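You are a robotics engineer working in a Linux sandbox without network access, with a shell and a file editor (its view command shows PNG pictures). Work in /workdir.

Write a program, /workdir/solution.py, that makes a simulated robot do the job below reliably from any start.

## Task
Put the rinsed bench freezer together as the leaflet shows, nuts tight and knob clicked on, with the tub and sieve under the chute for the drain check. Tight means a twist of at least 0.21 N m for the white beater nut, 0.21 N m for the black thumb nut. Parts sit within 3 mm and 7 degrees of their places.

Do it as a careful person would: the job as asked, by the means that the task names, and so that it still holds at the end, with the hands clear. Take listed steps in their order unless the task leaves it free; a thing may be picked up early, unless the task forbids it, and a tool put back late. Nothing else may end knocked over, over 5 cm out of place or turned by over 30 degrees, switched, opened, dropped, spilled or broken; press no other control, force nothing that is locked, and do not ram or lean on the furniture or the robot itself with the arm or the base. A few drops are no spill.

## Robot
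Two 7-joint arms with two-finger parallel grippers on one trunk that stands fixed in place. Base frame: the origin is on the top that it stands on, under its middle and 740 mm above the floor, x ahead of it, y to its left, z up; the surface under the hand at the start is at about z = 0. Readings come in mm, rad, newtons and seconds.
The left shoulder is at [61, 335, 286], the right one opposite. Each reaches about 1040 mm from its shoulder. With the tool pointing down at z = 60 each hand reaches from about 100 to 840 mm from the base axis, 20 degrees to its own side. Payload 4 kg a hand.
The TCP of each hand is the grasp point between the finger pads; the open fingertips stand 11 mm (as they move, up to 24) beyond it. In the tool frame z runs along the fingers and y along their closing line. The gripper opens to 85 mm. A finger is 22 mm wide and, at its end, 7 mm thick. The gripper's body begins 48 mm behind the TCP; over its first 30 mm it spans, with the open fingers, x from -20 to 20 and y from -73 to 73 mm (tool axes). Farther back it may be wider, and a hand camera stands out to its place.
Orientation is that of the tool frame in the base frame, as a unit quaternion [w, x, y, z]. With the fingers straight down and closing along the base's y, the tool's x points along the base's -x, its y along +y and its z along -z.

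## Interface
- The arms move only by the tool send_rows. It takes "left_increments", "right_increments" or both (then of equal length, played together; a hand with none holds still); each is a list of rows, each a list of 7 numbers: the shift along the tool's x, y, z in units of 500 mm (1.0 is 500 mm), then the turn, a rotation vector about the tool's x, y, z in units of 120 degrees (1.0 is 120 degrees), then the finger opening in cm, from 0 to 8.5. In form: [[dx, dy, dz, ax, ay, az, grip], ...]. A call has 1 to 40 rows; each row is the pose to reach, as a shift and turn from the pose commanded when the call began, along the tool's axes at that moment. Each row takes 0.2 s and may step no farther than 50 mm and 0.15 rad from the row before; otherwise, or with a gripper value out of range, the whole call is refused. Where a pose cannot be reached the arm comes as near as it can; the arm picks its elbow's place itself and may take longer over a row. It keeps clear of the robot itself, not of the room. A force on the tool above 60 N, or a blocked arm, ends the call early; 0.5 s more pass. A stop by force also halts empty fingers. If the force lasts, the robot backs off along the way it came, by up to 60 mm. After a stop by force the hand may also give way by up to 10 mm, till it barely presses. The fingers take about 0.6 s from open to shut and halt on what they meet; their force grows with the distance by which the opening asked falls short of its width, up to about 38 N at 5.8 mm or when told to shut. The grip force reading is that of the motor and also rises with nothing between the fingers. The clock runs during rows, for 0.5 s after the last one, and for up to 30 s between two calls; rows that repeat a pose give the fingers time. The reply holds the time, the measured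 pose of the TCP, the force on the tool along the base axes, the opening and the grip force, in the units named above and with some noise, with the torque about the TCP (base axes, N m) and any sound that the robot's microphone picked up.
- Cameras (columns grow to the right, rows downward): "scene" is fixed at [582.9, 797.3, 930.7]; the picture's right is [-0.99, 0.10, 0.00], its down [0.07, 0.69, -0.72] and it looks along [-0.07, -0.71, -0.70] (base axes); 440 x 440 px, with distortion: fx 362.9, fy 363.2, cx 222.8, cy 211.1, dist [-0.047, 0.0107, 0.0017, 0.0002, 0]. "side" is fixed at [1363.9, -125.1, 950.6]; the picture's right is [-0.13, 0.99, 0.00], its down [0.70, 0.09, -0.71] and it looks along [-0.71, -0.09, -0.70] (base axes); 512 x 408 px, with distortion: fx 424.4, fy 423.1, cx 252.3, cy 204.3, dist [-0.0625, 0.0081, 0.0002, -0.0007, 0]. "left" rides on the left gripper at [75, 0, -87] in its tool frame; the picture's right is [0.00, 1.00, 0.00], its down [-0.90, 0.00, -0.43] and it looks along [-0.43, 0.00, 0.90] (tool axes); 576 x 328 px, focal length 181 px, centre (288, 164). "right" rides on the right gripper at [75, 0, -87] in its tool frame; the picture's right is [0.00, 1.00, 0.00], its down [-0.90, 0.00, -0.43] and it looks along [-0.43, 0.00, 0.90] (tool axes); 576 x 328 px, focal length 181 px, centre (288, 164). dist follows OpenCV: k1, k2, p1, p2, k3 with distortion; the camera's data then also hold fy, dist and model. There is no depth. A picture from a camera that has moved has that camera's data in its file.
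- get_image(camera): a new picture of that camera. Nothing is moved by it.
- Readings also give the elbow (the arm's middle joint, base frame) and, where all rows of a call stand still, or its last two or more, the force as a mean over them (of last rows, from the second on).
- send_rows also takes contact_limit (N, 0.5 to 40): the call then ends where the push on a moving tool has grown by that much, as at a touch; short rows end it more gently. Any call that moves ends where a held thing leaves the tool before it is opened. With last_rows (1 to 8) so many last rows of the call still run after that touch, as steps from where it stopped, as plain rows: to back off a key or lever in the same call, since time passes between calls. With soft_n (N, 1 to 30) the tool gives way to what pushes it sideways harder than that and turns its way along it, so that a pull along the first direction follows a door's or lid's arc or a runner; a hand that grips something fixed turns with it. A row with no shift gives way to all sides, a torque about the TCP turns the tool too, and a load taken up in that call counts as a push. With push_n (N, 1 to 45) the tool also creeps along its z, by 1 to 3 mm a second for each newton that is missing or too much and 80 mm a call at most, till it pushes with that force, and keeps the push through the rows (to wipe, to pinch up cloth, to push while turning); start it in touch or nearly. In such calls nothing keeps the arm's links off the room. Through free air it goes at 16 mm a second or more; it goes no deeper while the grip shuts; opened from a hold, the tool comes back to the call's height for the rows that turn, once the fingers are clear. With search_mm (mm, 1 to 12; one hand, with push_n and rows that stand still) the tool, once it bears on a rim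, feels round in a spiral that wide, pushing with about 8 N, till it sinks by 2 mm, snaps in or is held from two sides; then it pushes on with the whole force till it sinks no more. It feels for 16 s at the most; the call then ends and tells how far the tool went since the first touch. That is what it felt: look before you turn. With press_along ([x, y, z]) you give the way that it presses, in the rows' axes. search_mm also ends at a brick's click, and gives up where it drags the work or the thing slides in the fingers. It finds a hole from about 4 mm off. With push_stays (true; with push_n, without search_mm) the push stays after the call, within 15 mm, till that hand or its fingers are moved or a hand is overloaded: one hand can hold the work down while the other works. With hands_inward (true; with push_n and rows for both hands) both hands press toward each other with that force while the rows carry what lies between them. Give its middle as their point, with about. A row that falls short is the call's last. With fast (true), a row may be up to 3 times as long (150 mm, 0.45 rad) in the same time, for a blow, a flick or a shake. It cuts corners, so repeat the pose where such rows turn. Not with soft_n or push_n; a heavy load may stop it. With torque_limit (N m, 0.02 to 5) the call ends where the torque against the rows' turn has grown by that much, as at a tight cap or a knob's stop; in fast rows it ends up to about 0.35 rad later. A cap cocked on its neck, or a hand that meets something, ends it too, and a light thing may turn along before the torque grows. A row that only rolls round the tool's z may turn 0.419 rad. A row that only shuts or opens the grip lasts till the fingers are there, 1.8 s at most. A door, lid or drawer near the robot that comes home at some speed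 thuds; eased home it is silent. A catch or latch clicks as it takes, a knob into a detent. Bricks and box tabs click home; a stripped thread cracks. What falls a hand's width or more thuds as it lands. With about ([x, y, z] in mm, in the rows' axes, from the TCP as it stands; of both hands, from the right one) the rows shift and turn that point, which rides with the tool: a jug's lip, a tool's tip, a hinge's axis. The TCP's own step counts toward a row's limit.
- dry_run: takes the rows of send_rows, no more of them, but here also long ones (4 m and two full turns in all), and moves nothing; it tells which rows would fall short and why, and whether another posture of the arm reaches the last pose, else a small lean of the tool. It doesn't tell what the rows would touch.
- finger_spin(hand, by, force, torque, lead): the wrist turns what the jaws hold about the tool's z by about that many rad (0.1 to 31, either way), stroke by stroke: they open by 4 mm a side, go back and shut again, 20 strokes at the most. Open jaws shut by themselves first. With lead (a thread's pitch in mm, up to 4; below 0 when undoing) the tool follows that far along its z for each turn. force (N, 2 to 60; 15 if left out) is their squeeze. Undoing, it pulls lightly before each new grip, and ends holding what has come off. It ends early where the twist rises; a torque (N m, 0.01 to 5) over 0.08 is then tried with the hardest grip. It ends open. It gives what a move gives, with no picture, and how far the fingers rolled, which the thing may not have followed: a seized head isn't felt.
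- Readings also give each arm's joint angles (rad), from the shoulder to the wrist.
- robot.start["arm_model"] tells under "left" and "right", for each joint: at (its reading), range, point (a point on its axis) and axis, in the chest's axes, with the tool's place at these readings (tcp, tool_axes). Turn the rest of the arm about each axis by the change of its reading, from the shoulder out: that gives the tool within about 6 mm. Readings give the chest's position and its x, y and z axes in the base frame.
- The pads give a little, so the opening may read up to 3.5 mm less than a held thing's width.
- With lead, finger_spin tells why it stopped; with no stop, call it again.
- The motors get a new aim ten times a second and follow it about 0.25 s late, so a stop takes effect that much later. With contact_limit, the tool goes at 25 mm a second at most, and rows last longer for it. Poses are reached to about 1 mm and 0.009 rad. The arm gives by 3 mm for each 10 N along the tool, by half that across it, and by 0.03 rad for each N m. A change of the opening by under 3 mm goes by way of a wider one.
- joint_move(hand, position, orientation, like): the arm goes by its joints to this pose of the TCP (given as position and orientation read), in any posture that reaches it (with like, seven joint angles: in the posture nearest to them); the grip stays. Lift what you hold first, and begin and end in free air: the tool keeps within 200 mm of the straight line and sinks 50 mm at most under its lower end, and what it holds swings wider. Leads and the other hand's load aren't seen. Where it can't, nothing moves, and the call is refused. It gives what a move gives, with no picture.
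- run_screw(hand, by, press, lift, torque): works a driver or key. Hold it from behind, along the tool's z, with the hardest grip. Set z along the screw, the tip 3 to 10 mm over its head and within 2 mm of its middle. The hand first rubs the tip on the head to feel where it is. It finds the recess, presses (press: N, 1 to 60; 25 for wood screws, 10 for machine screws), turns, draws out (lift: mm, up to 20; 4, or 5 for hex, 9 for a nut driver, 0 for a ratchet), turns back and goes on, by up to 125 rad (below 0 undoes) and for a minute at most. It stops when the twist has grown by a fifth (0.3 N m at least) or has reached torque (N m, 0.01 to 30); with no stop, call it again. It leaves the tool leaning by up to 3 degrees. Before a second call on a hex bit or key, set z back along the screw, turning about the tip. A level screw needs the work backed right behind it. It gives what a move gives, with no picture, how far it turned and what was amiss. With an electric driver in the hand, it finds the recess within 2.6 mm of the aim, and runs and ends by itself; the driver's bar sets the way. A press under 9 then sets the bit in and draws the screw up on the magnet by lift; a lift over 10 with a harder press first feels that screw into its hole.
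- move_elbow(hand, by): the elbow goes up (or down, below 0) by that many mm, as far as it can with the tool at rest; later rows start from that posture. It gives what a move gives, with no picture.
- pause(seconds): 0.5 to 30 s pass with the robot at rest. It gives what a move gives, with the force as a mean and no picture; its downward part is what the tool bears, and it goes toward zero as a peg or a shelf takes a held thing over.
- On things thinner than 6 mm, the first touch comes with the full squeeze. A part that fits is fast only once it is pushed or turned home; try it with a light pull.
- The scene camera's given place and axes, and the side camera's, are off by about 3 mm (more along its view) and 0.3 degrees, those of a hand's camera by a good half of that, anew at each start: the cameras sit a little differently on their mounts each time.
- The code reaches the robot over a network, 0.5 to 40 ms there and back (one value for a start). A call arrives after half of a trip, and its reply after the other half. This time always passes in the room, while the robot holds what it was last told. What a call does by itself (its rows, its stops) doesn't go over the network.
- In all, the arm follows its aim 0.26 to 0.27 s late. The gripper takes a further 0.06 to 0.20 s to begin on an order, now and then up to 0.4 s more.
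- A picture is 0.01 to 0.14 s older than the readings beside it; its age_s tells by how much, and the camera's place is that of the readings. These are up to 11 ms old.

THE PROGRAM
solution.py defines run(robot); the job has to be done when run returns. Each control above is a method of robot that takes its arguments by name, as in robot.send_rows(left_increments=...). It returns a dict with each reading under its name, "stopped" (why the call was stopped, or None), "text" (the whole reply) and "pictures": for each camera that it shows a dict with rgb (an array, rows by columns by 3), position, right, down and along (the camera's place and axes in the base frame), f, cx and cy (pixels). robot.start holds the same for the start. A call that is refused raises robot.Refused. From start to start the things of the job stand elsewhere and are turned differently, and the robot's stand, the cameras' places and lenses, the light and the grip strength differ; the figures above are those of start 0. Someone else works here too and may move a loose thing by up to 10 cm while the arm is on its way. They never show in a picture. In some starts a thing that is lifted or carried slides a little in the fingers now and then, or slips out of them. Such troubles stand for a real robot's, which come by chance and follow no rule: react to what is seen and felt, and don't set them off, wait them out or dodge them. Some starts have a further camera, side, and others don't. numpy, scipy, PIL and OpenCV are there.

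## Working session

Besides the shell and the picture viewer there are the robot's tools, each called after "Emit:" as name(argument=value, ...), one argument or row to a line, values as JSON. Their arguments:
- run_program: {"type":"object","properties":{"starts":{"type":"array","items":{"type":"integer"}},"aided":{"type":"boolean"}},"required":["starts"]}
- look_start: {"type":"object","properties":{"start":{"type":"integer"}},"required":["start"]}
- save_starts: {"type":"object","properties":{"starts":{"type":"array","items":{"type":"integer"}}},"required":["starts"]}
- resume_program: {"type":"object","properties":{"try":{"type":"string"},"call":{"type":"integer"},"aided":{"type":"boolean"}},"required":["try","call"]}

Start 0 reads:
time_s: 0.0
left_position: [360.1, 108.9, 355.1]
left_orientation: [0.0, 0.0, 1.0, 0.0]
left_wrist_force: [-0.9, 0.2, -0.2]
left_torque: [-0.02, 0.02, -0.01]
left_width: 85.4
left_grasp_force: 0.0
left_joint angles: [0.276, 0.169, -0.431, 1.534, 0.072, 1.454, 2.433]
left_elbow: [124.6, 319.0, 700.9]
right_position: [398.0, -230.9, 361.2]
right_orientation: [0.001, 0.0, 1.0, 0.0]
right_wrist_force: [-0.5, 0.1, -0.1]
right_torque: [0.02, 0.0, 0.01]
right_width: 84.9
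right_grasp_force: 0.1
right_joint angles: [2.267, -0.469, 1.457, 1.614, 0.468, 1.581, 2.323]
right_elbow: [186.6, -466.3, 665.9]
chest position: [-0.1, 0.0, 285.9]
chest axes: [[1.0, 0.0, 0.0], [0.0, 1.0, 0.0], [0.0, 0.0, 1.0]]
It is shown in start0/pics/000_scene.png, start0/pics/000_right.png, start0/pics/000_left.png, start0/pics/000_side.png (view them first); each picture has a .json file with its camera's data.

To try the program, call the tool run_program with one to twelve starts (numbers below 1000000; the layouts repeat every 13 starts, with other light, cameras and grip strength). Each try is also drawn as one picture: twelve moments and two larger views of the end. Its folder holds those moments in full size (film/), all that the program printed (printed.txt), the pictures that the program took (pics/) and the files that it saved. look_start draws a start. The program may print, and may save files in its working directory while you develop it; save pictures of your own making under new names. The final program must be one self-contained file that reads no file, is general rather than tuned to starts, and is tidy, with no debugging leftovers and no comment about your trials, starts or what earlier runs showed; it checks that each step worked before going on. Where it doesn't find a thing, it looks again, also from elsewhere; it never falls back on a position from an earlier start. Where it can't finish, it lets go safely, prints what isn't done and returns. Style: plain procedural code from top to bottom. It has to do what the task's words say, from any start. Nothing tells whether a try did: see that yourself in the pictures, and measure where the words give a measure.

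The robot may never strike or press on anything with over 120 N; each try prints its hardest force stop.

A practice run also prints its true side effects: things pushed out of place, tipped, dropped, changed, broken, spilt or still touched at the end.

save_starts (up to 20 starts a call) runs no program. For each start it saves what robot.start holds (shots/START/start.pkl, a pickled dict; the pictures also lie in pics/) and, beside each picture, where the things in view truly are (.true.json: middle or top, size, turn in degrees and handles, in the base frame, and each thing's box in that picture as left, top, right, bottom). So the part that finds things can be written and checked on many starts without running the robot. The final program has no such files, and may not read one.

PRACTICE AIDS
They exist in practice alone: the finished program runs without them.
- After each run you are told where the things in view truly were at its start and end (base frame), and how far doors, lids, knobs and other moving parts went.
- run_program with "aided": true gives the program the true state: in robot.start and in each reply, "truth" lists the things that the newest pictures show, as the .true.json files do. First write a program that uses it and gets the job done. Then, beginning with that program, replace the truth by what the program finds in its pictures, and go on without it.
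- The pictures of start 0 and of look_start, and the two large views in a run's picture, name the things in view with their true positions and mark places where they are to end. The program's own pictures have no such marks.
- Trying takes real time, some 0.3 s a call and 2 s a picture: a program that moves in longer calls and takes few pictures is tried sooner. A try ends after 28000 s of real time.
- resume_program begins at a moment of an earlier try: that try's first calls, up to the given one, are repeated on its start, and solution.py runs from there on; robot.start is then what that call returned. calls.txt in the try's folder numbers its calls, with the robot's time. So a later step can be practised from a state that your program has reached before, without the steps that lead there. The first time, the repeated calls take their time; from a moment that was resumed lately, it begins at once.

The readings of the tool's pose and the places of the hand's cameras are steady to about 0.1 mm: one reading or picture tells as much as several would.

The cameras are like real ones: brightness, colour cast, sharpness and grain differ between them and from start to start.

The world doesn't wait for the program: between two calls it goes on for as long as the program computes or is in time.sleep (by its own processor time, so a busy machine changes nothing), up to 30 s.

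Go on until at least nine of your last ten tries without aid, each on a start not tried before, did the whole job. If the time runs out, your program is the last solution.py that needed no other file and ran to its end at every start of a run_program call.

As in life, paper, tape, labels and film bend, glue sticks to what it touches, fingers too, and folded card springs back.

```bash
cd /workdir; ls -laR . | head -50; nproc; free -g; python3 -c "import cv2, scipy, numpy; print(cv2.__version__, scipy.__version__, numpy.__version__)"
```

```text
.:
total 16
drwxr-xr-x  4 agent agent 4096 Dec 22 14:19 .
drwxr-xr-x 22 root  root  4096 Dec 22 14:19 ..
drwxr-xr-x  2 agent agent 4096 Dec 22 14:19 pics
drwxr-xr-x  3 agent agent 4096 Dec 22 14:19 start0

./pics:
total 8
drwxr-xr-x 2 agent agent 4096 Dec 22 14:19 .
drwxr-xr-x 4 agent agent 4096 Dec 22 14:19 ..

./start0:
total 12
drwxr-xr-x 3 agent agent 4096 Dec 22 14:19 .
drwxr-xr-x 4 agent agent 4096 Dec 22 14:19 ..
drwxr-xr-x 2 agent agent 4096 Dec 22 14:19 pics

./start0/pics:
total 1204
drwxr-xr-x 2 agent agent   4096 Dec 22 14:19 .
drwxr-xr-x 3 agent agent   4096 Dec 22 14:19 ..
-rw-r--r-- 1 agent agent    190 Jan  1  1970 000_left.json
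-rw-r--r-- 1 agent agent 273324 Jan  1  1970 000_left.png
-rw-r--r-- 1 agent agent    193 Jan  1  1970 000_right.json
-rw-r--r-- 1 agent agent 287911 Jan  1  1970 000_right.png
-rw-r--r-- 1 agent agent    271 Jan  1  1970 000_scene.json
-rw-r--r-- 1 agent agent 296027 Jan  1  1970 000_scene.png
-rw-r--r-- 1 agent agent    275 Jan  1  1970 000_side.json
-rw-r--r-- 1 agent agent 343709 Jan  1  1970 000_side.png
2
               total        used        free      shared  buff/cache   available
Mem:               3           0           3           0           0           3
Swap:              0           0           0
4.12.0 1.16.1 2.3.5
```

View /workdir/start0/pics/000_scene.png

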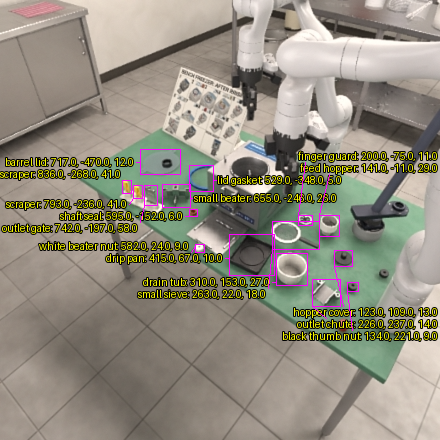

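View /workdir/start0/pics/000_right.png

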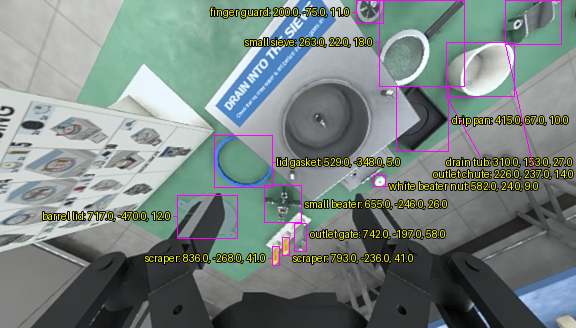

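View /workdir/start0/pics/000_left.png

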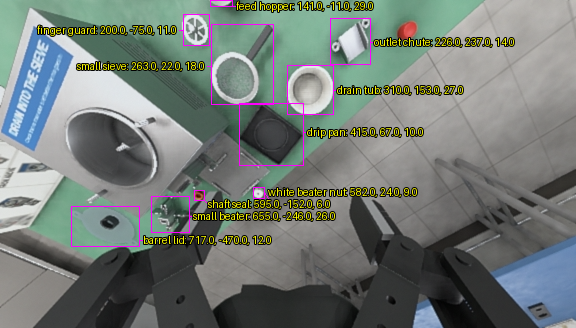

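View /workdir/start0/pics/000_side.png

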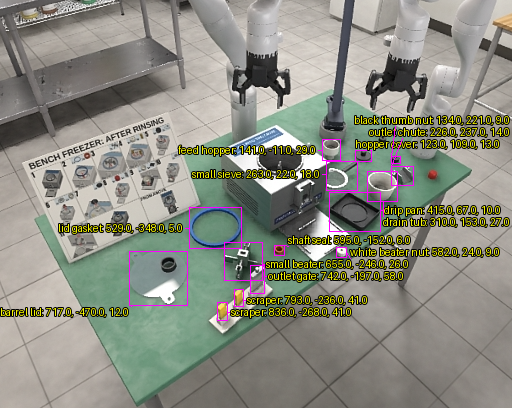

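Emit:
save_starts(
  starts=[0,1,2,3,4,5,6,7,8,9,10,11,12],
)

```text
shots/0: start.pkl, pics/000_scene.true.json, pics/000_right.true.json, pics/000_left.true.json, pics/000_side.true.json
shots/1: start.pkl, pics/000_scene.true.json, pics/000_right.true.json, pics/000_left.true.json, pics/000_side.true.json
shots/2: start.pkl, pics/000_scene.true.json, pics/000_right.true.json, pics/000_left.true.json, pics/000_side.true.json
shots/3: start.pkl, pics/000_scene.true.json, pics/000_right.true.json, pics/000_left.true.json, pics/000_side.true.json
shots/4: start.pkl, pics/000_scene.true.json, pics/000_right.true.json, pics/000_left.true.json, pics/000_side.true.json
shots/5: start.pkl, pics/000_scene.true.json, pics/000_right.true.json, pics/000_left.true.json, pics/000_side.true.json
shots/6: start.pkl, pics/000_scene.true.json, pics/000_right.true.json, pics/000_left.true.json, pics/000_side.true.json
shots/7: start.pkl, pics/000_scene.true.json, pics/000_right.true.json, pics/000_left.true.json, pics/000_side.true.json
shots/8: start.pkl, pics/000_scene.true.json, pics/000_right.true.json, pics/000_left.true.json, pics/000_side.true.json
shots/9: start.pkl, pics/000_scene.true.json, pics/000_right.true.json, pics/000_left.true.json, pics/000_side.true.json
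shots/10: start.pkl, pics/000_scene.true.json, pics/000_right.true.json, pics/000_left.true.json, pics/000_side.true.json
shots/11: start.pkl, pics/000_scene.true.json, pics/000_right.true.json, pics/000_left.true.json, pics/000_side.true.json
shots/12: start.pkl, pics/000_scene.true.json, pics/000_right.true.json, pics/000_left.true.json, pics/000_side.true.json
```

```bash
cd /workdir; cat start0/pics/*.json; ls -R shots | head -40
```

```text
{"position": [284.8, 108.7, 442.0], "right": [-0.0, 1.0, 0.0003], "down": [0.9026, -0.0001, 0.4306], "along": [0.4306, 0.0003, -0.9026], "f": 180.6, "cx": 288.0, "cy": 164.0, "age_s": 0.051}{"position": [323.5, -231.2, 449.0], "right": [0.0005, 1.0, 0.0007], "down": [0.9019, -0.0008, 0.4318], "along": [0.4318, 0.0004, -0.9019], "f": 180.6, "cx": 288.0, "cy": 164.0, "age_s": 0.036}{"position": [582.9, 797.3, 930.7], "right": [-0.9948, 0.1023, 0.0], "down": [0.0715, 0.6947, -0.7157], "along": [-0.0732, -0.712, -0.6984], "f": 362.9, "cx": 222.8, "cy": 211.1, "fy": 363.2, "dist": [-0.047, 0.0107, 0.0017, 0.0002, 0], "model": "radial", "age_s": 0.029}{"position": [1363.9, -125.1, 950.6], "right": [-0.1294, 0.9916, 0.0], "down": [0.696, 0.0908, -0.7123], "along": [-0.7063, -0.0922, -0.7019], "f": 424.4, "cx": 252.3, "cy": 204.3, "fy": 423.1, "dist": [-0.0625, 0.0081, 0.0002, -0.0007, 0], "model": "radial", "age_s": 0.056}shots:
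0
1
10
11
12
2
3
4
5
6
7
8
9

shots/0:
pics
start.pkl

shots/0/pics:
000_left.json
000_left.png
000_left.true.json
000_right.json
000_right.png
000_right.true.json
000_scene.json
000_scene.png
000_scene.true.json
000_side.json
000_side.png
000_side.true.json

shots/1:
pics
start.pkl

shots/1/pics:
000_left.json
000_left.png
```

```bash
cd /workdir; python3 -c "
import json,pickle
for c in ['side']:
    d=json.load(open(f'shots/0/pics/000_{c}.true.json'))
    print(json.dumps(d,indent=None))
s=pickle.load(open('shots/0/start.pkl','rb'))
for k,v in s.items():
    if k=='pictures':
        for c,p in v.items(): print(c,{a:(b if a!='rgb' else b.shape) for a,b in p.items()})
    else: print(k,v)
"
```

```text
{"time_s": 0.0, "things": [{"name": "shaft seal", "centre": [595.0, -152.0, 6.0], "size": [25.0, 25.0, 12.0], "yaw": 19.0, "tilt": 0, "foot_top_z": [0.0, 12.0], "box": [274, 245, 284, 255]}, {"name": "lid gasket", "centre": [529.0, -348.0, 5.0], "size": [154.0, 154.0, 10.0], "yaw": 127.0, "tilt": 0, "foot_top_z": [0.0, 10.0], "box": [189, 207, 241, 248]}, {"name": "small beater", "centre": [655.0, -246.0, 26.0], "size": [100.0, 108.0, 52.0], "yaw": 173.0, "tilt": 0, "foot_top_z": [0.0, 52.0], "box": [224, 242, 262, 280]}, {"name": "scraper", "centre": [836.0, -268.0, 41.0], "size": [25.0, 12.0, 66.0], "yaw": 143.0, "tilt": 0, "foot_top_z": [8.0, 75.0], "box": [217, 302, 227, 320]}, {"name": "scraper", "centre": [793.0, -236.0, 41.0], "size": [25.0, 12.0, 66.0], "yaw": 143.0, "tilt": 0, "foot_top_z": [8.0, 75.0], "box": [234, 289, 243, 306]}, {"name": "barrel lid", "centre": [717.0, -470.0, 12.0], "size": [210.0, 156.0, 24.0], "yaw": 46.0, "tilt": 0, "foot_top_z": [0.0, 24.0], "box": [129, 251, 187, 305]}, {"name": "feed hopper", "centre": [141.0, -11.0, 29.0], "size":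 [58.0, 58.0, 58.0], "yaw": 122.0, "tilt": 0, "foot_top_z": [0.0, 58.0], "box": [322, 139, 340, 160]}, {"name": "finger guard", "centre": [200.0, -75.0, 11.0], "size": [50.0, 50.0, 22.0], "yaw": 169.0, "tilt": 0, "foot_top_z": [0.0, 22.0]}, {"name": "hopper cover", "centre": [123.0, 109.0, 13.0], "size": [59.0, 59.0, 26.0], "yaw": 36.0, "tilt": 0, "foot_top_z": [0.0, 26.0], "box": [355, 150, 371, 161]}, {"name": "outlet gate", "centre": [742.0, -197.0, 58.0], "size": [41.0, 12.0, 100.0], "yaw": 143.0, "tilt": 0, "foot_top_z": [8.0, 108.0], "box": [250, 265, 264, 293]}, {"name": "drip pan", "centre": [415.0, 67.0, 10.0], "size": [104.0, 124.0, 20.0], "yaw": 143.0, "tilt": 0, "foot_top_z": [0.0, 20.0], "box": [329, 192, 380, 231]}, {"name": "drain tub", "centre": [310.0, 153.0, 27.0], "size": [92.0, 90.0, 53.0], "yaw": 131.0, "tilt": 0, "foot_top_z": [0.0, 53.0], "box": [367, 171, 397, 201]}, {"name": "small sieve", "centre": [263.0, 22.0, 18.0], "size": [167.0, 98.0, 36.0], "yaw": 139.0, "tilt": 0, "foot_top_z": [0.0, 36.0], "box": [326, 161, 357, 190]}, {"name": "outlet chute", "centre": [226.0, 237.0, 14.0], "size": [78.0, 50.0, 28.0], "yaw": 126.0, "tilt": 0, "foot_top_z": [0.0, 28.0], "box": [391, 166, 413, 185]}, {"name": "white beater nut", "centre": [582.0, 24.0, 9.0], "size": [28.0, 28.0, 18.0], "yaw": 52.0, "tilt": 0, "foot_top_z": [0.0, 18.0], "box": [336, 247, 346, 257]}, {"name": "black thumb nut", "centre": [134.0, 221.0, 9.0], "size": [28.0, 28.0, 18.0], "yaw": 70.0, "tilt": 0, "foot_top_z": [0.0, 18.0], "box": [391, 156, 400, 163]}]}
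stopped None
text time_s: 0.0
left_position: [360.1, 108.9, 355.1]
left_orientation: [0.0, 0.0, 1.0, 0.0]
left_wrist_force: [-0.9, 0.2, -0.2]
left_torque: [-0.02, 0.02, -0.01]
left_width: 85.4
left_grasp_force: 0.0
left_joint angles: [0.276, 0.169, -0.431, 1.534, 0.072, 1.454, 2.433]
left_elbow: [124.6, 319.0, 700.9]
right_position: [398.0, -230.9, 361.2]
right_orientation: [0.001, 0.0, 1.0, 0.0]
right_wrist_force: [-0.5, 0.1, -0.1]
right_torque: [0.02, 0.0, 0.01]
right_width: 84.9
right_grasp_force: 0.1
right_joint angles: [2.267, -0.469, 1.457, 1.614, 0.468, 1.581, 2.323]
right_elbow: [186.6, -466.3, 665.9]
chest position: [-0.1, 0.0, 285.9]
chest axes: [[1.0, 0.0, 0.0], [0.0, 1.0, 0.0], [0.0, 0.0, 1.0]]
time_s 0.0
left_position [360.1, 108.9, 355.1]
left_orientation [0.0, 0.0, 1.0, 0.0]
left_wrist_force [-0.9, 0.2, -0.2]
left_torque [-0.02, 0.02, -0.01]
left_width 85.4
left_grasp_force 0.0
left_joint angles [0.276, 0.169, -0.431, 1.534, 0.072, 1.454, 2.433]
left_elbow [124.6, 319.0, 700.9]
right_position [398.0, -230.9, 361.2]
right_orientation [0.001, 0.0, 1.0, 0.0]
right_wrist_force [-0.5, 0.1, -0.1]
right_torque [0.02, 0.0, 0.01]
right_width 84.9
right_grasp_force 0.1
right_joint angles [2.267, -0.469, 1.457, 1.614, 0.468, 1.581, 2.323]
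right_elbow [186.6, -466.3, 665.9]
chest position [-0.1, 0.0, 285.9]
chest axes [[1.0, 0.0, 0.0], [0.0, 1.0, 0.0], [0.0, 0.0, 1.0]]
scene {'position': array([582.9, 797.3, 930.7]), 'right': array([-0.9948,  0.1023,  0.    ]), 'down': array([ 0.0715,  0.6947, -0.7157]), 'along': array([-0.0732, -0.712 , -0.6984]), 'f': 362.9, 'cx': 222.8, 'cy': 211.1, 'fy': 363.2, 'dist': array([-0.047 ,  0.0107,  0.0017,  0.0002,  0.    ]), 'model': 'radial', 'age_s': 0.029, 'rgb': (440, 440, 3)}
right {'position': array([ 323.5, -231.2,  449. ]), 'right': array([5.e-04, 1.e+00, 7.e-04]), 'down': array([ 9.019e-01, -8.000e-04,  4.318e-01]), 'along': array([ 4.318e-01,  4.000e-04, -9.019e-01]), 'f': 180.6, 'cx': 288.0, 'cy': 164.0, 'age_s': 0.036, 'rgb': (328, 576, 3)}
left {'position': array([284.8, 108.7, 442. ]), 'right': array([-0.e+00,  1.e+00,  3.e-04]), 'down': array([ 9.026e-01, -1.000e-04,  4.306e-01]), 'along': array([ 4.306e-01,  3.000e-04, -9.026e-01]), 'f': 180.6, 'cx': 288.0, 'cy': 164.0, 'age_s': 0.051, 'rgb': (328, 576, 3)}
side {'position': array([1363.9, -125.1,  950.6]), 'right': array([-0.1294,  0.9916,  0.    ]), 'down': array([ 0.696 ,  0.0908, -0.7123]), 'along': array([-0.7063, -0.0922, -0.7019]), 'f': 424.4, 'cx': 252.3, 'cy': 204.3, 'fy': 423.1, 'dist': array([-0.0625,  0.0081,  0.0002, -0.0007,  0.    ]), 'model': 'radial', 'age_s': 0.056, 'rgb': (408, 512, 3)}
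arm_model {'left': {'at': [0.27559, 0.16982, -0.43075, 1.53432, 0.07103, 1.45299, 2.43247], 'range': [[-3.05433, 3.05433], [-2.19911, 2.19911], [-3.05433, 3.05433], [0.03491, 2.53073], [-3.05433, 3.05433], [-2.04204, 2.04204], [-3.05433, 3.05433]], 'point': [[60.0, 330.0, -128.3], [61.5, 335.2, 0.0], [97.4, 331.6, 207.4], [127.5, 317.1, 415.2], [280.5, 177.5, 391.1], [360.3, 108.8, 378.7], [360.1, 108.7, 211.2]], 'axis': [[0.0, 0.0, -1.0], [0.2721, 0.9623, 0.0], [0.1627, -0.046, 0.9856], [0.6432, 0.7624, -0.0706], [0.7537, -0.6467, -0.1175], [0.6512, 0.7589, 0.0], [0.0, 0.0, -1.0]], 'slides': [False, False, False, False, False, False, False], 'tcp': [360.1, 108.7, 69.2], 'tool_axes': [[-1.0, 0.0, 0.0], [0.0, 1.0, 0.0], [0.0, 0.0, -1.0]]}, 'right': {'at': [2.26736, -0.46967, 1.45683, 1.61478, 0.46705, 1.58127, 2.32286], 'range': [[-3.05433, 3.05433], [-2.19911, 2.19911], [-3.05433, 3.05433], [0.03491, 2.53073], [-3.05433, 3.05433], [-2.04204, 2.04204], [-3.05433, 3.05433]], 'point': [[60.0, -330.0, -128.3], [64.1, -326.6, 0.0], [130.1, -395.5, 187.6], [187.0, -464.6, 378.1], [325.3, -308.7, 383.5], [397.6, -231.3, 384.8], [397.7, -231.0, 217.3]], 'axis': [[0.0, 0.0, 1.0], [-0.7671, -0.6416, 0.0], [-0.2903, 0.3471, -0.8918], [-0.6556, 0.6067, 0.4496], [-0.6836, -0.7297, -0.0121], [-0.7298, 0.6837, -0.0007], [-0.0016, -0.0007, 1.0]], 'slides': [False, False, False, False, False, False, False], 'tcp': [398.0, -230.9, 75.3], 'tool_axes': [[-1.0, 0.0008, -0.0016], [0.0007, 1.0, 0.0007], [0.0016, 0.0007, -1.0]]}}
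```

```bash
cd /workdir; mkdir -p tools view; cat > tools/montage.py <<'E'
import sys,cv2,numpy as np
def mont(files,cols,scale=1.0,out='view/m.png',labels=True):
    ims=[cv2.imread(f) for f in files]
    ims=[cv2.resize(i,None,fx=scale,fy=scale,interpolation=cv2.INTER_CUBIC) for i in ims]
    h=max(i.shape[0] for i in ims);w=max(i.shape[1] for i in ims)
    rows=(len(ims)+cols-1)//cols
    M=np.zeros((rows*h,cols*w,3),np.uint8)
    for k,i in enumerate(ims):
        r,c=divmod(k,cols)
        M[r*h:r*h+i.shape[0],c*w:c*w+i.shape[1]]=i
        if labels: cv2.putText(M,files[k][-28:],(c*w+3,r*h+12),0,0.4,(0,255,255),1)
    cv2.imwrite(out,M)
if __name__=='__main__':
    mont(sys.argv[4:],int(sys.argv[2]),float(sys.argv[3]),sys.argv[1])
E
python3 tools/montage.py view/m.png 4 1 $(for i in 0 1 2 3 4 5 6 7 8 9 10 11; do echo shots/$i/pics/000_scene.png; done)
python3 tools/montage.py view/m2.png 1 3 shots/0/pics/000_side.png
```

```text
(no output)
```

View /workdir/view/m.png

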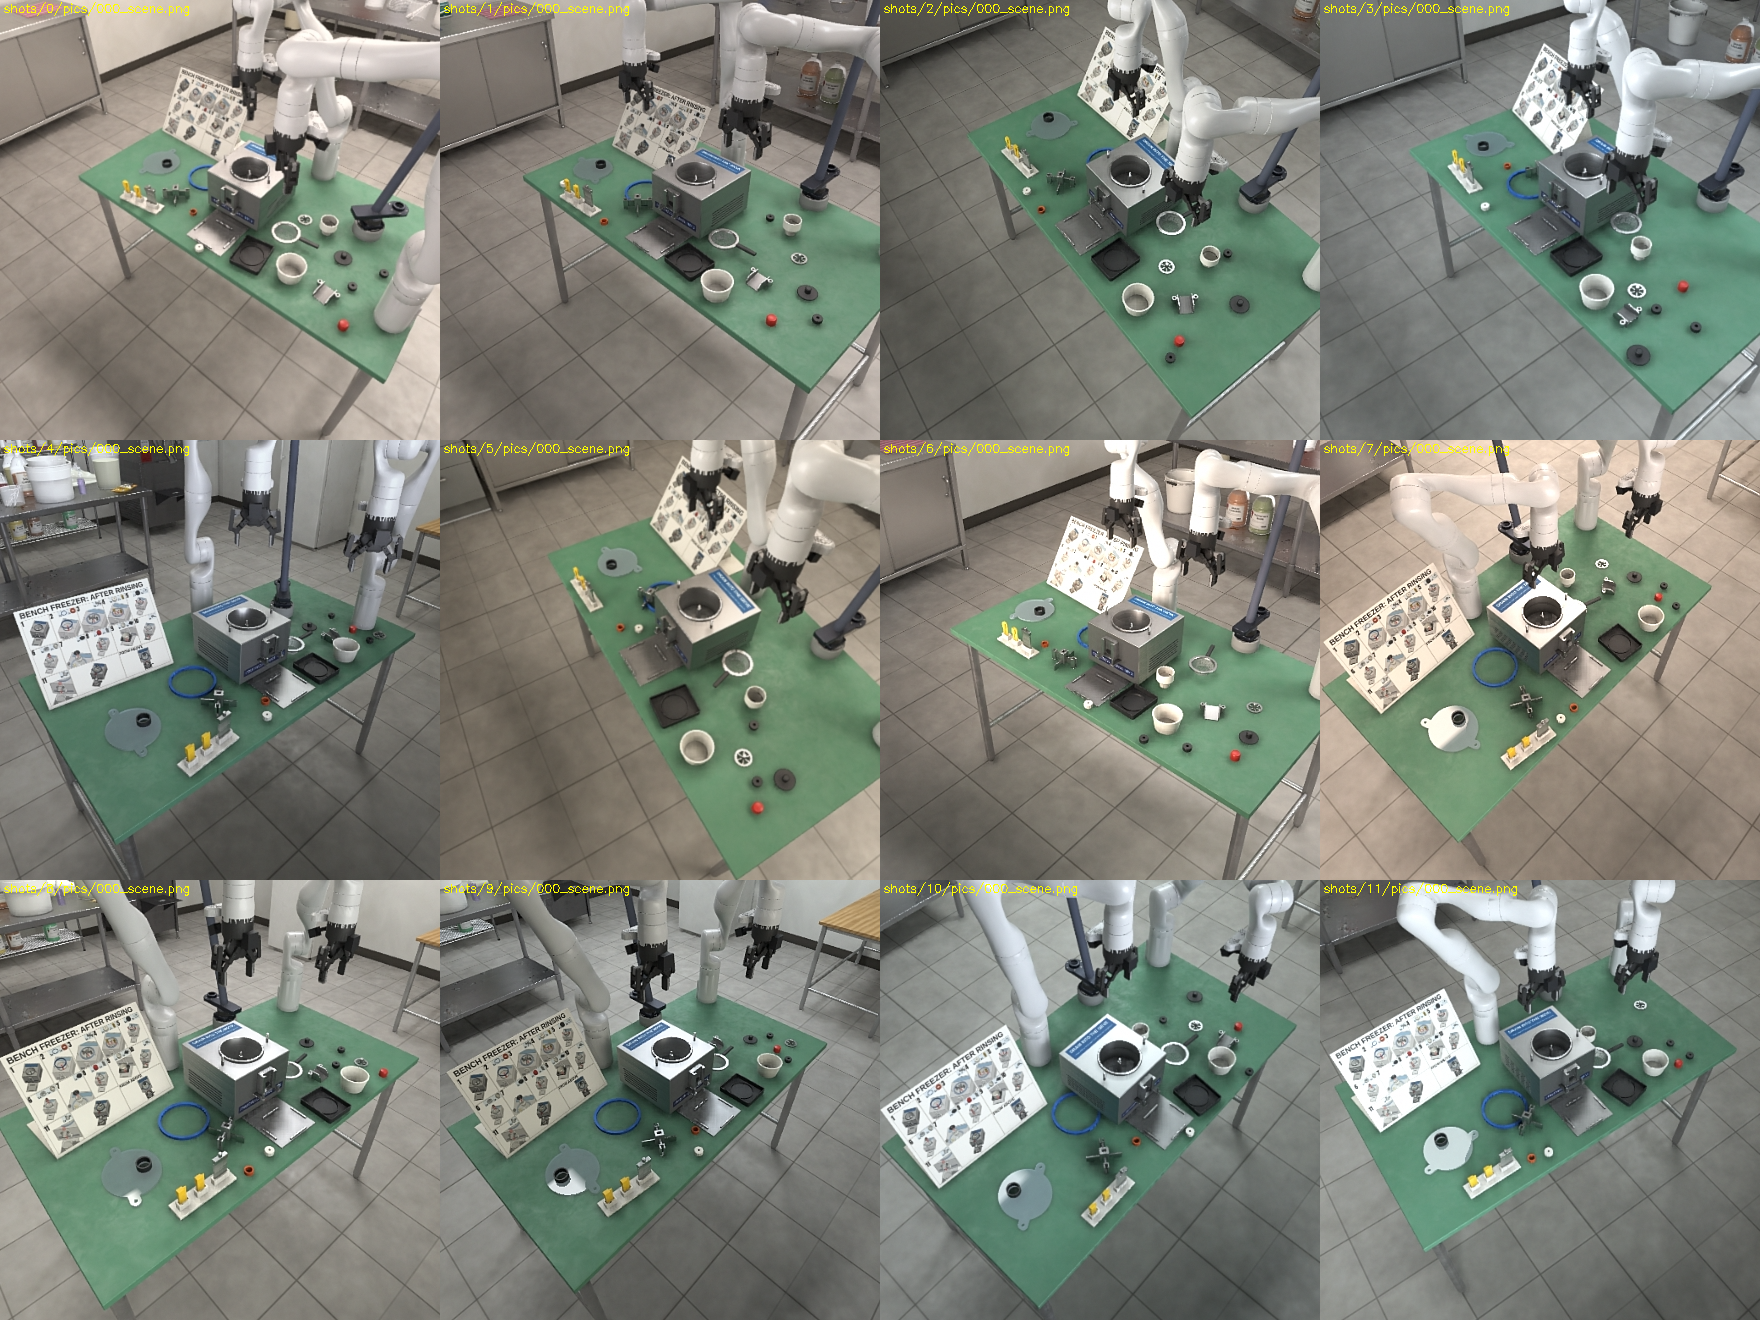

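View /workdir/view/m2.png

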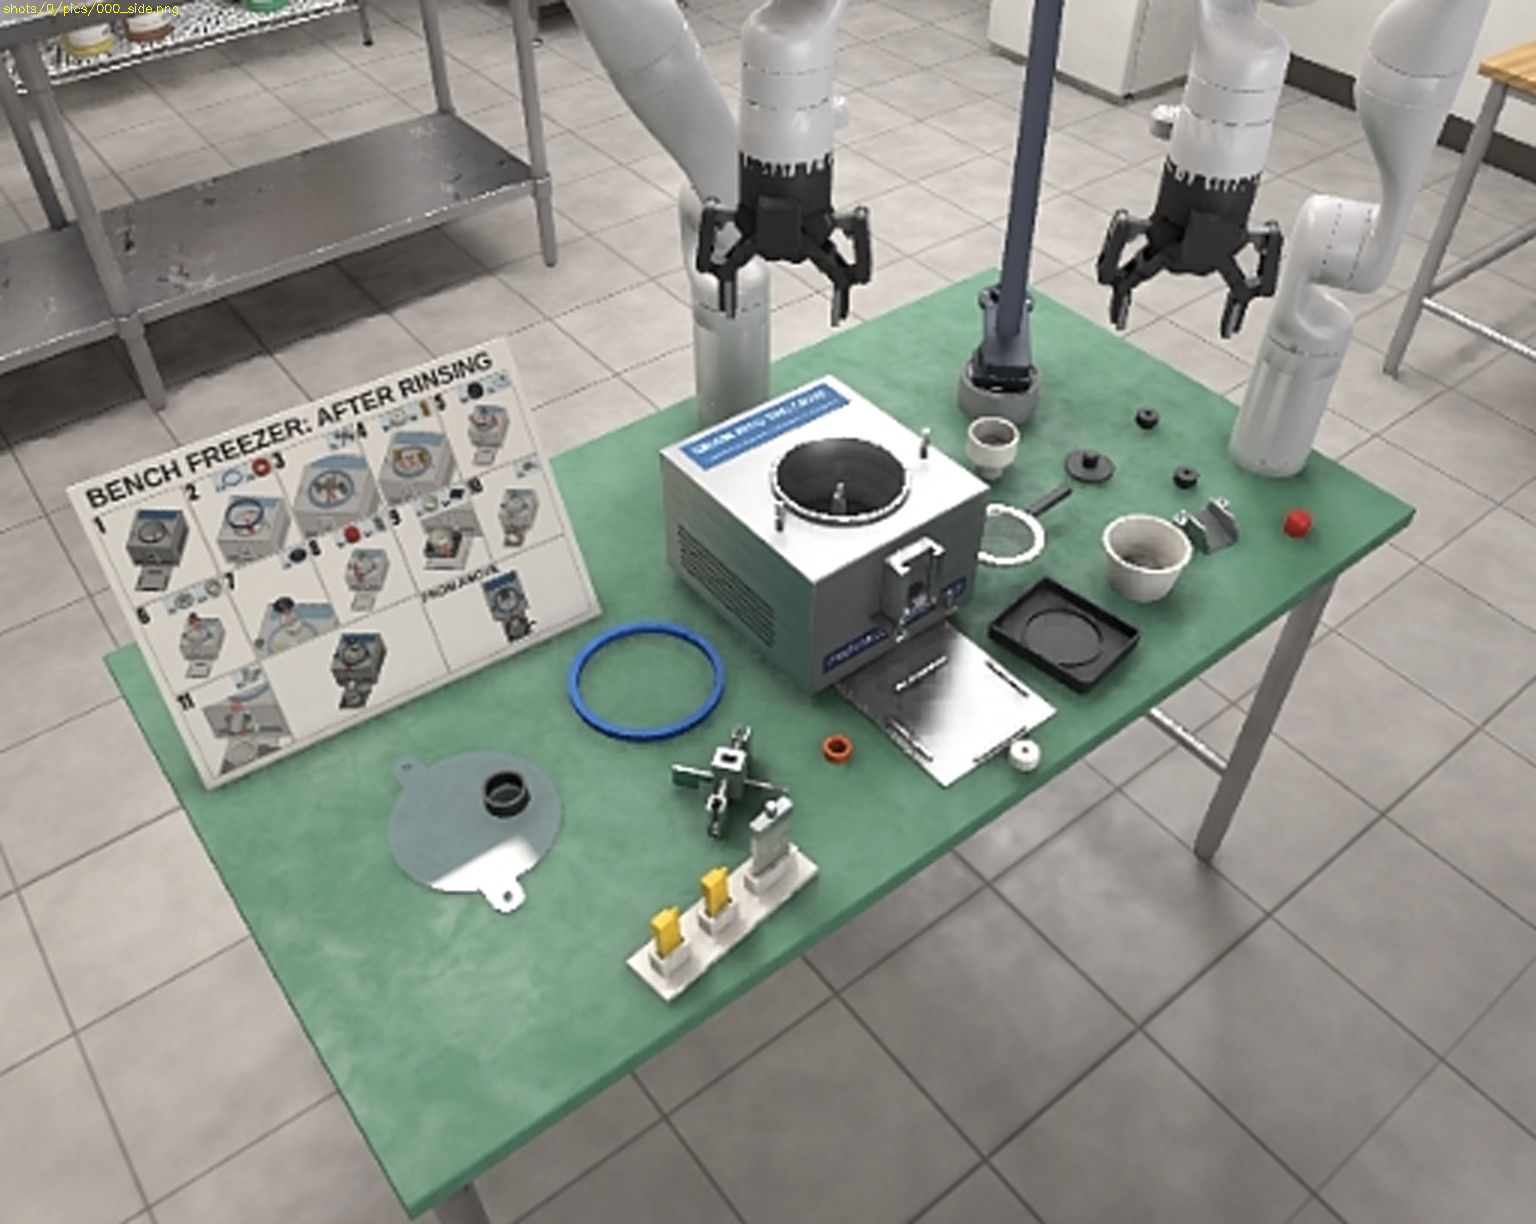

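```bash
cd /workdir; python3 -c "
import json,pickle,glob
for s in range(13):
    T={}
    for f in glob.glob(f'shots/{s}/pics/*.true.json'):
        d=json.load(open(f))
        for t in d['things']:
            T[(t['name'],tuple(t['centre']))]=t
    st=pickle.load(open(f'shots/{s}/start.pkl','rb'))
    print('START',s,list(st['pictures']),st['left_position'],st['right_position'],st['chest position'], {c:(p['rgb'].shape[:2],p['f']) for c,p in st['pictures'].items()})
    if s<3:
      for k in sorted(T): 
        t=T[k];print('   ',t['name'],t['centre'],t['size'],t['yaw'],t['tilt'],{a:b for a,b in t.items() if a not in('name','centre','size','yaw','tilt','box','foot_top_z')})
    else: print('   ',sorted(set(k[0] for k in T)-set(['shaft seal','lid gasket','small beater','scraper','barrel lid','feed hopper','finger guard','hopper cover','outlet gate','drip pan','drain tub','small sieve','outlet chute','white beater nut','black thumb nut'])),len(T))
"
```

```text
START 0 ['scene', 'right', 'left', 'side'] [360.1, 108.9, 355.1] [398.0, -230.9, 361.2] [-0.1, 0.0, 285.9] {'scene': ((440, 440), 362.9), 'right': ((328, 576), 180.6), 'left': ((328, 576), 180.6), 'side': ((408, 512), 424.4)}
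    barrel lid [717.0, -470.0, 12.0] [210.0, 156.0, 24.0] 46.0 0 {}
    black thumb nut [134.0, 221.0, 9.0] [28.0, 28.0, 18.0] 70.0 0 {}
    drain tub [310.0, 153.0, 27.0] [92.0, 90.0, 53.0] 131.0 0 {}
    drip pan [415.0, 67.0, 10.0] [104.0, 124.0, 20.0] 143.0 0 {}
    feed hopper [141.0, -11.0, 29.0] [58.0, 58.0, 58.0] 122.0 0 {}
    finger guard [200.0, -75.0, 11.0] [50.0, 50.0, 22.0] 169.0 0 {}
    hopper cover [123.0, 109.0, 13.0] [59.0, 59.0, 26.0] 36.0 0 {}
    lid gasket [529.0, -348.0, 5.0] [154.0, 154.0, 10.0] 127.0 0 {}
    outlet chute [226.0, 237.0, 14.0] [78.0, 50.0, 28.0] 126.0 0 {}
    outlet gate [742.0, -197.0, 58.0] [41.0, 12.0, 100.0] 143.0 0 {}
    scraper [793.0, -236.0, 41.0] [25.0, 12.0, 66.0] 143.0 0 {}
    scraper [836.0, -268.0, 41.0] [25.0, 12.0, 66.0] 143.0 0 {}
    shaft seal [595.0, -152.0, 6.0] [25.0, 25.0, 12.0] 19.0 0 {}
    small beater [655.0, -246.0, 26.0] [100.0, 108.0, 52.0] 173.0 0 {}
    small sieve [263.0, 22.0, 18.0] [167.0, 98.0, 36.0] 139.0 0 {}
    white beater nut [582.0, 24.0, 9.0] [28.0, 28.0, 18.0] 52.0 0 {}
START 1 ['scene', 'right', 'left', 'side'] [459.9, -2.7, 403.1] [393.2, -488.5, 350.7] [0.0, -0.0, 285.6] {'scene': ((440, 440), 472.3), 'right': ((328, 576), 180.6), 'left': ((328, 576), 180.6), 'side': ((408, 512), 380.4)}
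    barrel lid [424.0, -738.0, 12.0] [210.0, 156.0, 24.0] 71.0 0 {}
    black thumb nut [465.0, 302.0, 9.0] [28.0, 28.0, 18.0] -57.0 0 {}
    drain tub [579.0, 45.0, 27.0] [92.0, 90.0, 53.0] 100.0 0 {}
    drip pan [545.0, -93.0, 10.0] [104.0, 124.0, 20.0] -4.0 0 {}
    feed hopper [200.0, 39.0, 29.0] [58.0, 58.0, 58.0] 116.0 0 {}
    finger guard [288.0, 130.0, 11.0] [50.0, 50.0, 22.0] -148.0 0 {}
    hopper cover [396.0, 228.0, 13.0] [59.0, 59.0, 26.0] 102.0 0 {}
    lid gasket [388.0, -464.0, 5.0] [154.0, 154.0, 10.0] 77.0 0 {}
    outlet chute [465.0, 103.0, 14.0] [78.0, 50.0, 28.0] 87.0 0 {}
    outlet gate [598.0, -526.0, 58.0] [41.0, 12.0, 100.0] 92.0 0 {}
    scraper [600.0, -589.0, 41.0] [25.0, 12.0, 66.0] 92.0 0 {}
    scraper [603.0, -643.0, 41.0] [25.0, 12.0, 66.0] 92.0 0 {}
    shaft seal [606.0, -433.0, 6.0] [25.0, 25.0, 12.0] -173.0 0 {}
    small beater [467.0, -418.0, 26.0] [100.0, 108.0, 52.0] 138.0 0 {}
    small sieve [403.0, -42.0, 18.0] [167.0, 98.0, 36.0] 94.0 0 {}
    white beater nut [574.0, -720.0, 9.0] [28.0, 28.0, 18.0] 131.0 0 {}
START 2 ['scene', 'right', 'left', 'side'] [454.9, 66.6, 382.5] [328.3, -321.7, 377.3] [0.1, -0.2, 285.8] {'scene': ((440, 440), 477.7), 'right': ((328, 576), 180.6), 'left': ((328, 576), 180.6), 'side': ((408, 512), 519.6)}
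    barrel lid [359.0, -740.0, 12.0] [210.0, 156.0, 24.0] 162.0 0 {}
    black thumb nut [227.0, 101.0, 9.0] [28.0, 28.0, 18.0] -50.0 0 {}
    drain tub [568.0, 67.0, 27.0] [92.0, 90.0, 53.0] 92.0 0 {}
    drip pan [526.0, -95.0, 10.0] [104.0, 124.0, 20.0] 92.0 0 {}
    feed hopper [298.0, 86.0, 29.0] [58.0, 58.0, 58.0] 79.0 0 {}
    finger guard [413.0, 20.0, 11.0] [50.0, 50.0, 22.0] -69.0 0 {}
    hopper cover [323.0, 247.0, 13.0] [59.0, 59.0, 26.0] 4.0 0 {}
    lid gasket [303.0, -440.0, 5.0] [154.0, 154.0, 10.0] -83.0 0 {}
    outlet chute [455.0, 153.0, 14.0] [78.0, 50.0, 28.0] 148.0 0 {}
    outlet gate [553.0, -588.0, 58.0] [41.0, 12.0, 100.0] 94.0 0 {}
    scraper [557.0, -651.0, 41.0] [25.0, 12.0, 66.0] 94.0 0 {}
    scraper [560.0, -705.0, 41.0] [25.0, 12.0, 66.0] 94.0 0 {}
    shaft seal [612.0, -401.0, 6.0] [25.0, 25.0, 12.0] -175.0 0 {}
    small beater [491.0, -463.0, 26.0] [100.0, 108.0, 52.0] 132.0 0 {}
    small sieve [271.0, -85.0, 18.0] [167.0, 98.0, 36.0] 176.0 0 {}
    white beater nut [611.0, -497.0, 9.0] [28.0, 28.0, 18.0] 166.0 0 {}
START 3 ['scene', 'right', 'left', 'side'] [538.2, 75.4, 359.4] [358.5, -287.9, 357.8] [-0.0, 0.0, 285.9] {'scene': ((440, 440), 506.0), 'right': ((328, 576), 180.6), 'left': ((328, 576), 180.6), 'side': ((408, 512), 348.4)}
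    [] 16
START 4 ['scene', 'right', 'left', 'side'] [418.8, 190.3, 386.2] [354.0, -127.6, 423.8] [-0.1, -0.1, 285.9] {'scene': ((440, 440), 376.5), 'right': ((328, 576), 180.6), 'left': ((328, 576), 180.6), 'side': ((408, 512), 419.7)}
    [] 16
START 5 ['scene', 'right', 'left', 'side'] [375.8, 9.2, 440.2] [323.8, -326.4, 419.5] [0.0, 0.1, 285.7] {'scene': ((440, 440), 380.3), 'right': ((328, 576), 180.6), 'left': ((328, 576), 180.6), 'side': ((408, 512), 381.1)}
    [] 16
START 6 ['scene', 'right', 'left', 'side'] [376.2, 2.2, 440.3] [327.7, -322.7, 432.1] [0.0, 0.0, 285.9] {'scene': ((440, 440), 573.8), 'right': ((328, 576), 180.6), 'left': ((328, 576), 180.6), 'side': ((408, 512), 372.7)}
    [] 16
START 7 ['scene', 'right', 'left', 'side'] [453.6, 75.6, 379.2] [376.0, -265.2, 365.0] [-0.0, -0.1, 285.9] {'scene': ((440, 440), 468.2), 'right': ((328, 576), 180.6), 'left': ((328, 576), 180.6), 'side': ((408, 512), 368.2)}
    [] 16
START 8 ['scene', 'right', 'left', 'side'] [459.8, -0.3, 369.3] [362.6, -283.0, 410.1] [-0.1, -0.1, 285.9] {'scene': ((440, 440), 374.7), 'right': ((328, 576), 180.6), 'left': ((328, 576), 180.6), 'side': ((408, 512), 379.3)}
    [] 16
START 9 ['scene', 'right', 'left', 'side'] [458.7, 32.2, 382.9] [338.4, -310.8, 397.3] [0.1, -0.1, 285.7] {'scene': ((440, 440), 355.5), 'right': ((328, 576), 180.6), 'left': ((328, 576), 180.6), 'side': ((408, 512), 400.7)}
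    [] 16
START 10 ['scene', 'right', 'left', 'side'] [537.0, 82.9, 330.2] [306.9, -217.7, 417.7] [0.1, -0.1, 285.8] {'scene': ((440, 440), 519.3), 'right': ((328, 576), 180.6), 'left': ((328, 576), 180.6), 'side': ((408, 512), 519.6)}
    [] 16
START 11 ['scene', 'right', 'left', 'side'] [458.9, -28.5, 387.1] [357.1, -289.8, 375.4] [-0.0, 0.1, 285.8] {'scene': ((440, 440), 473.6), 'right': ((328, 576), 180.6), 'left': ((328, 576), 180.6), 'side': ((408, 512), 508.5)}
    [] 16
START 12 ['scene', 'right', 'left', 'side'] [375.8, 11.9, 440.3] [425.9, -433.2, 348.7] [0.1, 0.0, 285.8] {'scene': ((440, 440), 357.9), 'right': ((328, 576), 180.6), 'left': ((328, 576), 180.6), 'side': ((408, 512), 519.6)}
    [] 16
```

Emit:
look_start(
  start=4,
)

```text
time_s: 0.0
left_position: [418.8, 190.3, 386.2]
left_orientation: [0.001, 0.0, 1.0, -0.001]
left_wrist_force: [0.0, 0.0, -0.7]
left_torque: [0.0, -0.02, 0.01]
left_width: 85.0
left_grasp_force: 0.0
left_joint angles: [-0.197, 0.236, -0.742, 1.4, 0.157, 1.566, 2.611]
left_elbow: [152.5, 354.1, 697.2]
right_position: [354.0, -127.6, 423.8]
right_orientation: [0.0, 0.0, 1.0, 0.0]
right_wrist_force: [0.4, -0.4, 0.1]
right_torque: [-0.02, -0.02, 0.03]
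right_width: 85.1
right_grasp_force: 0.0
right_joint angles: [0.585, 0.105, -0.017, 1.374, 0.002, 1.663, 2.539]
right_elbow: [101.2, -311.4, 704.0]
chest position: [-0.1, -0.1, 285.9]
chest axes: [[1.0, 0.0, 0.0], [0.0, 1.0, 0.0], [0.0, 0.0, 1.0]]
pictures: runs/002_start4/pics/000_scene.png, runs/002_start4/pics/000_right.png, runs/002_start4/pics/000_left.png, runs/002_start4/pics/000_side.png
```

```bash
cd /workdir; python3 tools/montage.py view/m.png 2 1.7 runs/002_start4/pics/000_*.png; python3 -c "
import json,pickle,glob
for s in range(13):
    T={}
    for f in glob.glob(f'shots/{s}/pics/*.true.json'):
        d=json.load(open(f))
        for t in d['things']:
            T[(t['name'],tuple(t['centre']))]=t
    print(s,' '.join(f\"{k[0].split()[-1]}({k[1][0]:.0f},{k[1][1]:.0f},{T[k]['yaw']:.0f})\" for k in sorted(T)))
"
```

```text
0 lid(717,-470,46) nut(134,221,70) tub(310,153,131) pan(415,67,143) hopper(141,-11,122) guard(200,-75,169) cover(123,109,36) gasket(529,-348,127) chute(226,237,126) gate(742,-197,143) scraper(793,-236,143) scraper(836,-268,143) seal(595,-152,19) beater(655,-246,173) sieve(263,22,139) nut(582,24,52)
1 lid(424,-738,71) nut(465,302,-57) tub(579,45,100) pan(545,-93,-4) hopper(200,39,116) guard(288,130,-148) cover(396,228,102) gasket(388,-464,77) chute(465,103,87) gate(598,-526,92) scraper(600,-589,92) scraper(603,-643,92) seal(606,-433,-173) beater(467,-418,138) sieve(403,-42,94) nut(574,-720,131)
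2 lid(359,-740,162) nut(227,101,-50) tub(568,67,92) pan(526,-95,92) hopper(298,86,79) guard(413,20,-69) cover(323,247,4) gasket(303,-440,-83) chute(455,153,148) gate(553,-588,94) scraper(557,-651,94) scraper(560,-705,94) seal(612,-401,-175) beater(491,-463,132) sieve(271,-85,176) nut(611,-497,166)
3 lid(401,-743,-55) nut(476,185,10) tub(575,54,93) pan(517,-94,87) hopper(366,18,172) guard(467,105,-17) cover(612,251,-179) gasket(420,-450,85) chute(554,147,2) gate(582,-564,84) scraper(569,-681,84) scraper(575,-627,84) seal(423,-577,44) beater(358,-472,158) sieve(283,-97,-167) nut(609,-438,-1)
4 lid(707,-437,43) nut(195,326,-66) tub(298,212,128) pan(387,103,133) hopper(183,-79,-81) guard(143,377,109) cover(114,108,-167) gasket(490,-303,135) chute(186,183,134) gate(725,-179,140) scraper(774,-220,140) scraper(815,-254,140) seal(564,-68,-101) beater(590,-207,-179) sieve(252,47,136) nut(632,-63,51)
5 lid(426,-708,-68) nut(383,106,13) tub(569,89,96) pan(550,-61,84) hopper(340,45,89) guard(463,167,-11) cover(403,272,110) gasket(358,-452,93) chute(171,-211,-108) gate(597,-559,92) scraper(599,-623,92) scraper(601,-677,92) seal(560,-407,-114) beater(409,-469,119) sieve(340,-74,17) nut(509,-369,-92)
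6 lid(350,-747,-6) nut(628,29,-80) tub(531,41,-11) pan(517,-101,-92) hopper(377,-82,110) guard(280,199,-21) cover(411,255,97) gasket(321,-433,103) chute(395,114,120) gate(556,-558,89) scraper(554,-676,89) scraper(555,-622,89) seal(486,-544,-179) beater(513,-417,96) sieve(197,-42,-164) nut(625,-197,-175)
7 lid(383,-685,20) nut(608,207,-106) tub(580,75,61) pan(560,-69,83) hopper(236,12,-137) guard(267,187,-34) cover(405,219,166) gasket(313,-439,115) chute(371,101,121) gate(604,-509,83) scraper(589,-625,83) scraper(596,-572,83) seal(611,-371,7) beater(490,-466,151) sieve(364,-52,73) nut(608,-430,-30)
8 lid(404,-682,-13) nut(476,108,-47) tub(578,57,97) pan(579,-92,87) hopper(125,-161,-111) guard(523,199,-173) cover(311,149,-61) gasket(340,-464,79) chute(471,16,94) gate(575,-525,90) scraper(575,-642,90) scraper(575,-588,90) seal(604,-451,83) beater(475,-414,117) sieve(393,-29,99) nut(596,-366,52)
9 lid(389,-708,173) nut(452,259,-111) tub(562,63,72) pan(553,-94,90) hopper(254,-70,121) guard(540,283,113) cover(405,184,-145) gasket(323,-477,94) chute(326,49,95) gate(562,-583,84) scraper(549,-700,84) scraper(555,-647,84) seal(551,-348,-23) beater(499,-460,146) sieve(402,-20,94) nut(612,-407,7)
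10 lid(398,-708,120) nut(280,80,-60) tub(548,50,93) pan(563,-100,82) hopper(272,-41,-134) guard(381,142,89) cover(293,256,-27) gasket(318,-411,90) chute(506,148,4) gate(586,-504,90) scraper(587,-621,90) scraper(587,-567,90) seal(526,-362,150) beater(490,-469,141) sieve(415,7,85) nut(629,-229,-160)
11 lid(405,-687,100) nut(576,217,42) tub(537,72,91) pan(546,-75,-78) hopper(300,-43,70) guard(270,253,160) cover(406,101,-79) gasket(381,-459,102) chute(175,-155,-85) gate(570,-569,91) scraper(571,-632,91) scraper(572,-686,91) seal(589,-491,-25) beater(471,-428,122) sieve(402,-44,88) nut(604,-437,27)
12 lid(383,-714,-86) nut(537,187,31) tub(566,34,94) pan(541,-94,88) hopper(177,-178,-45) guard(272,139,93) cover(409,139,-8) gasket(355,-427,97) chute(466,42,99) gate(517,-599,95) scraper(523,-662,95) scraper(528,-716,95) seal(526,-338,-112) beater(478,-450,105) sieve(402,-20,94) nut(616,-293,25)
```

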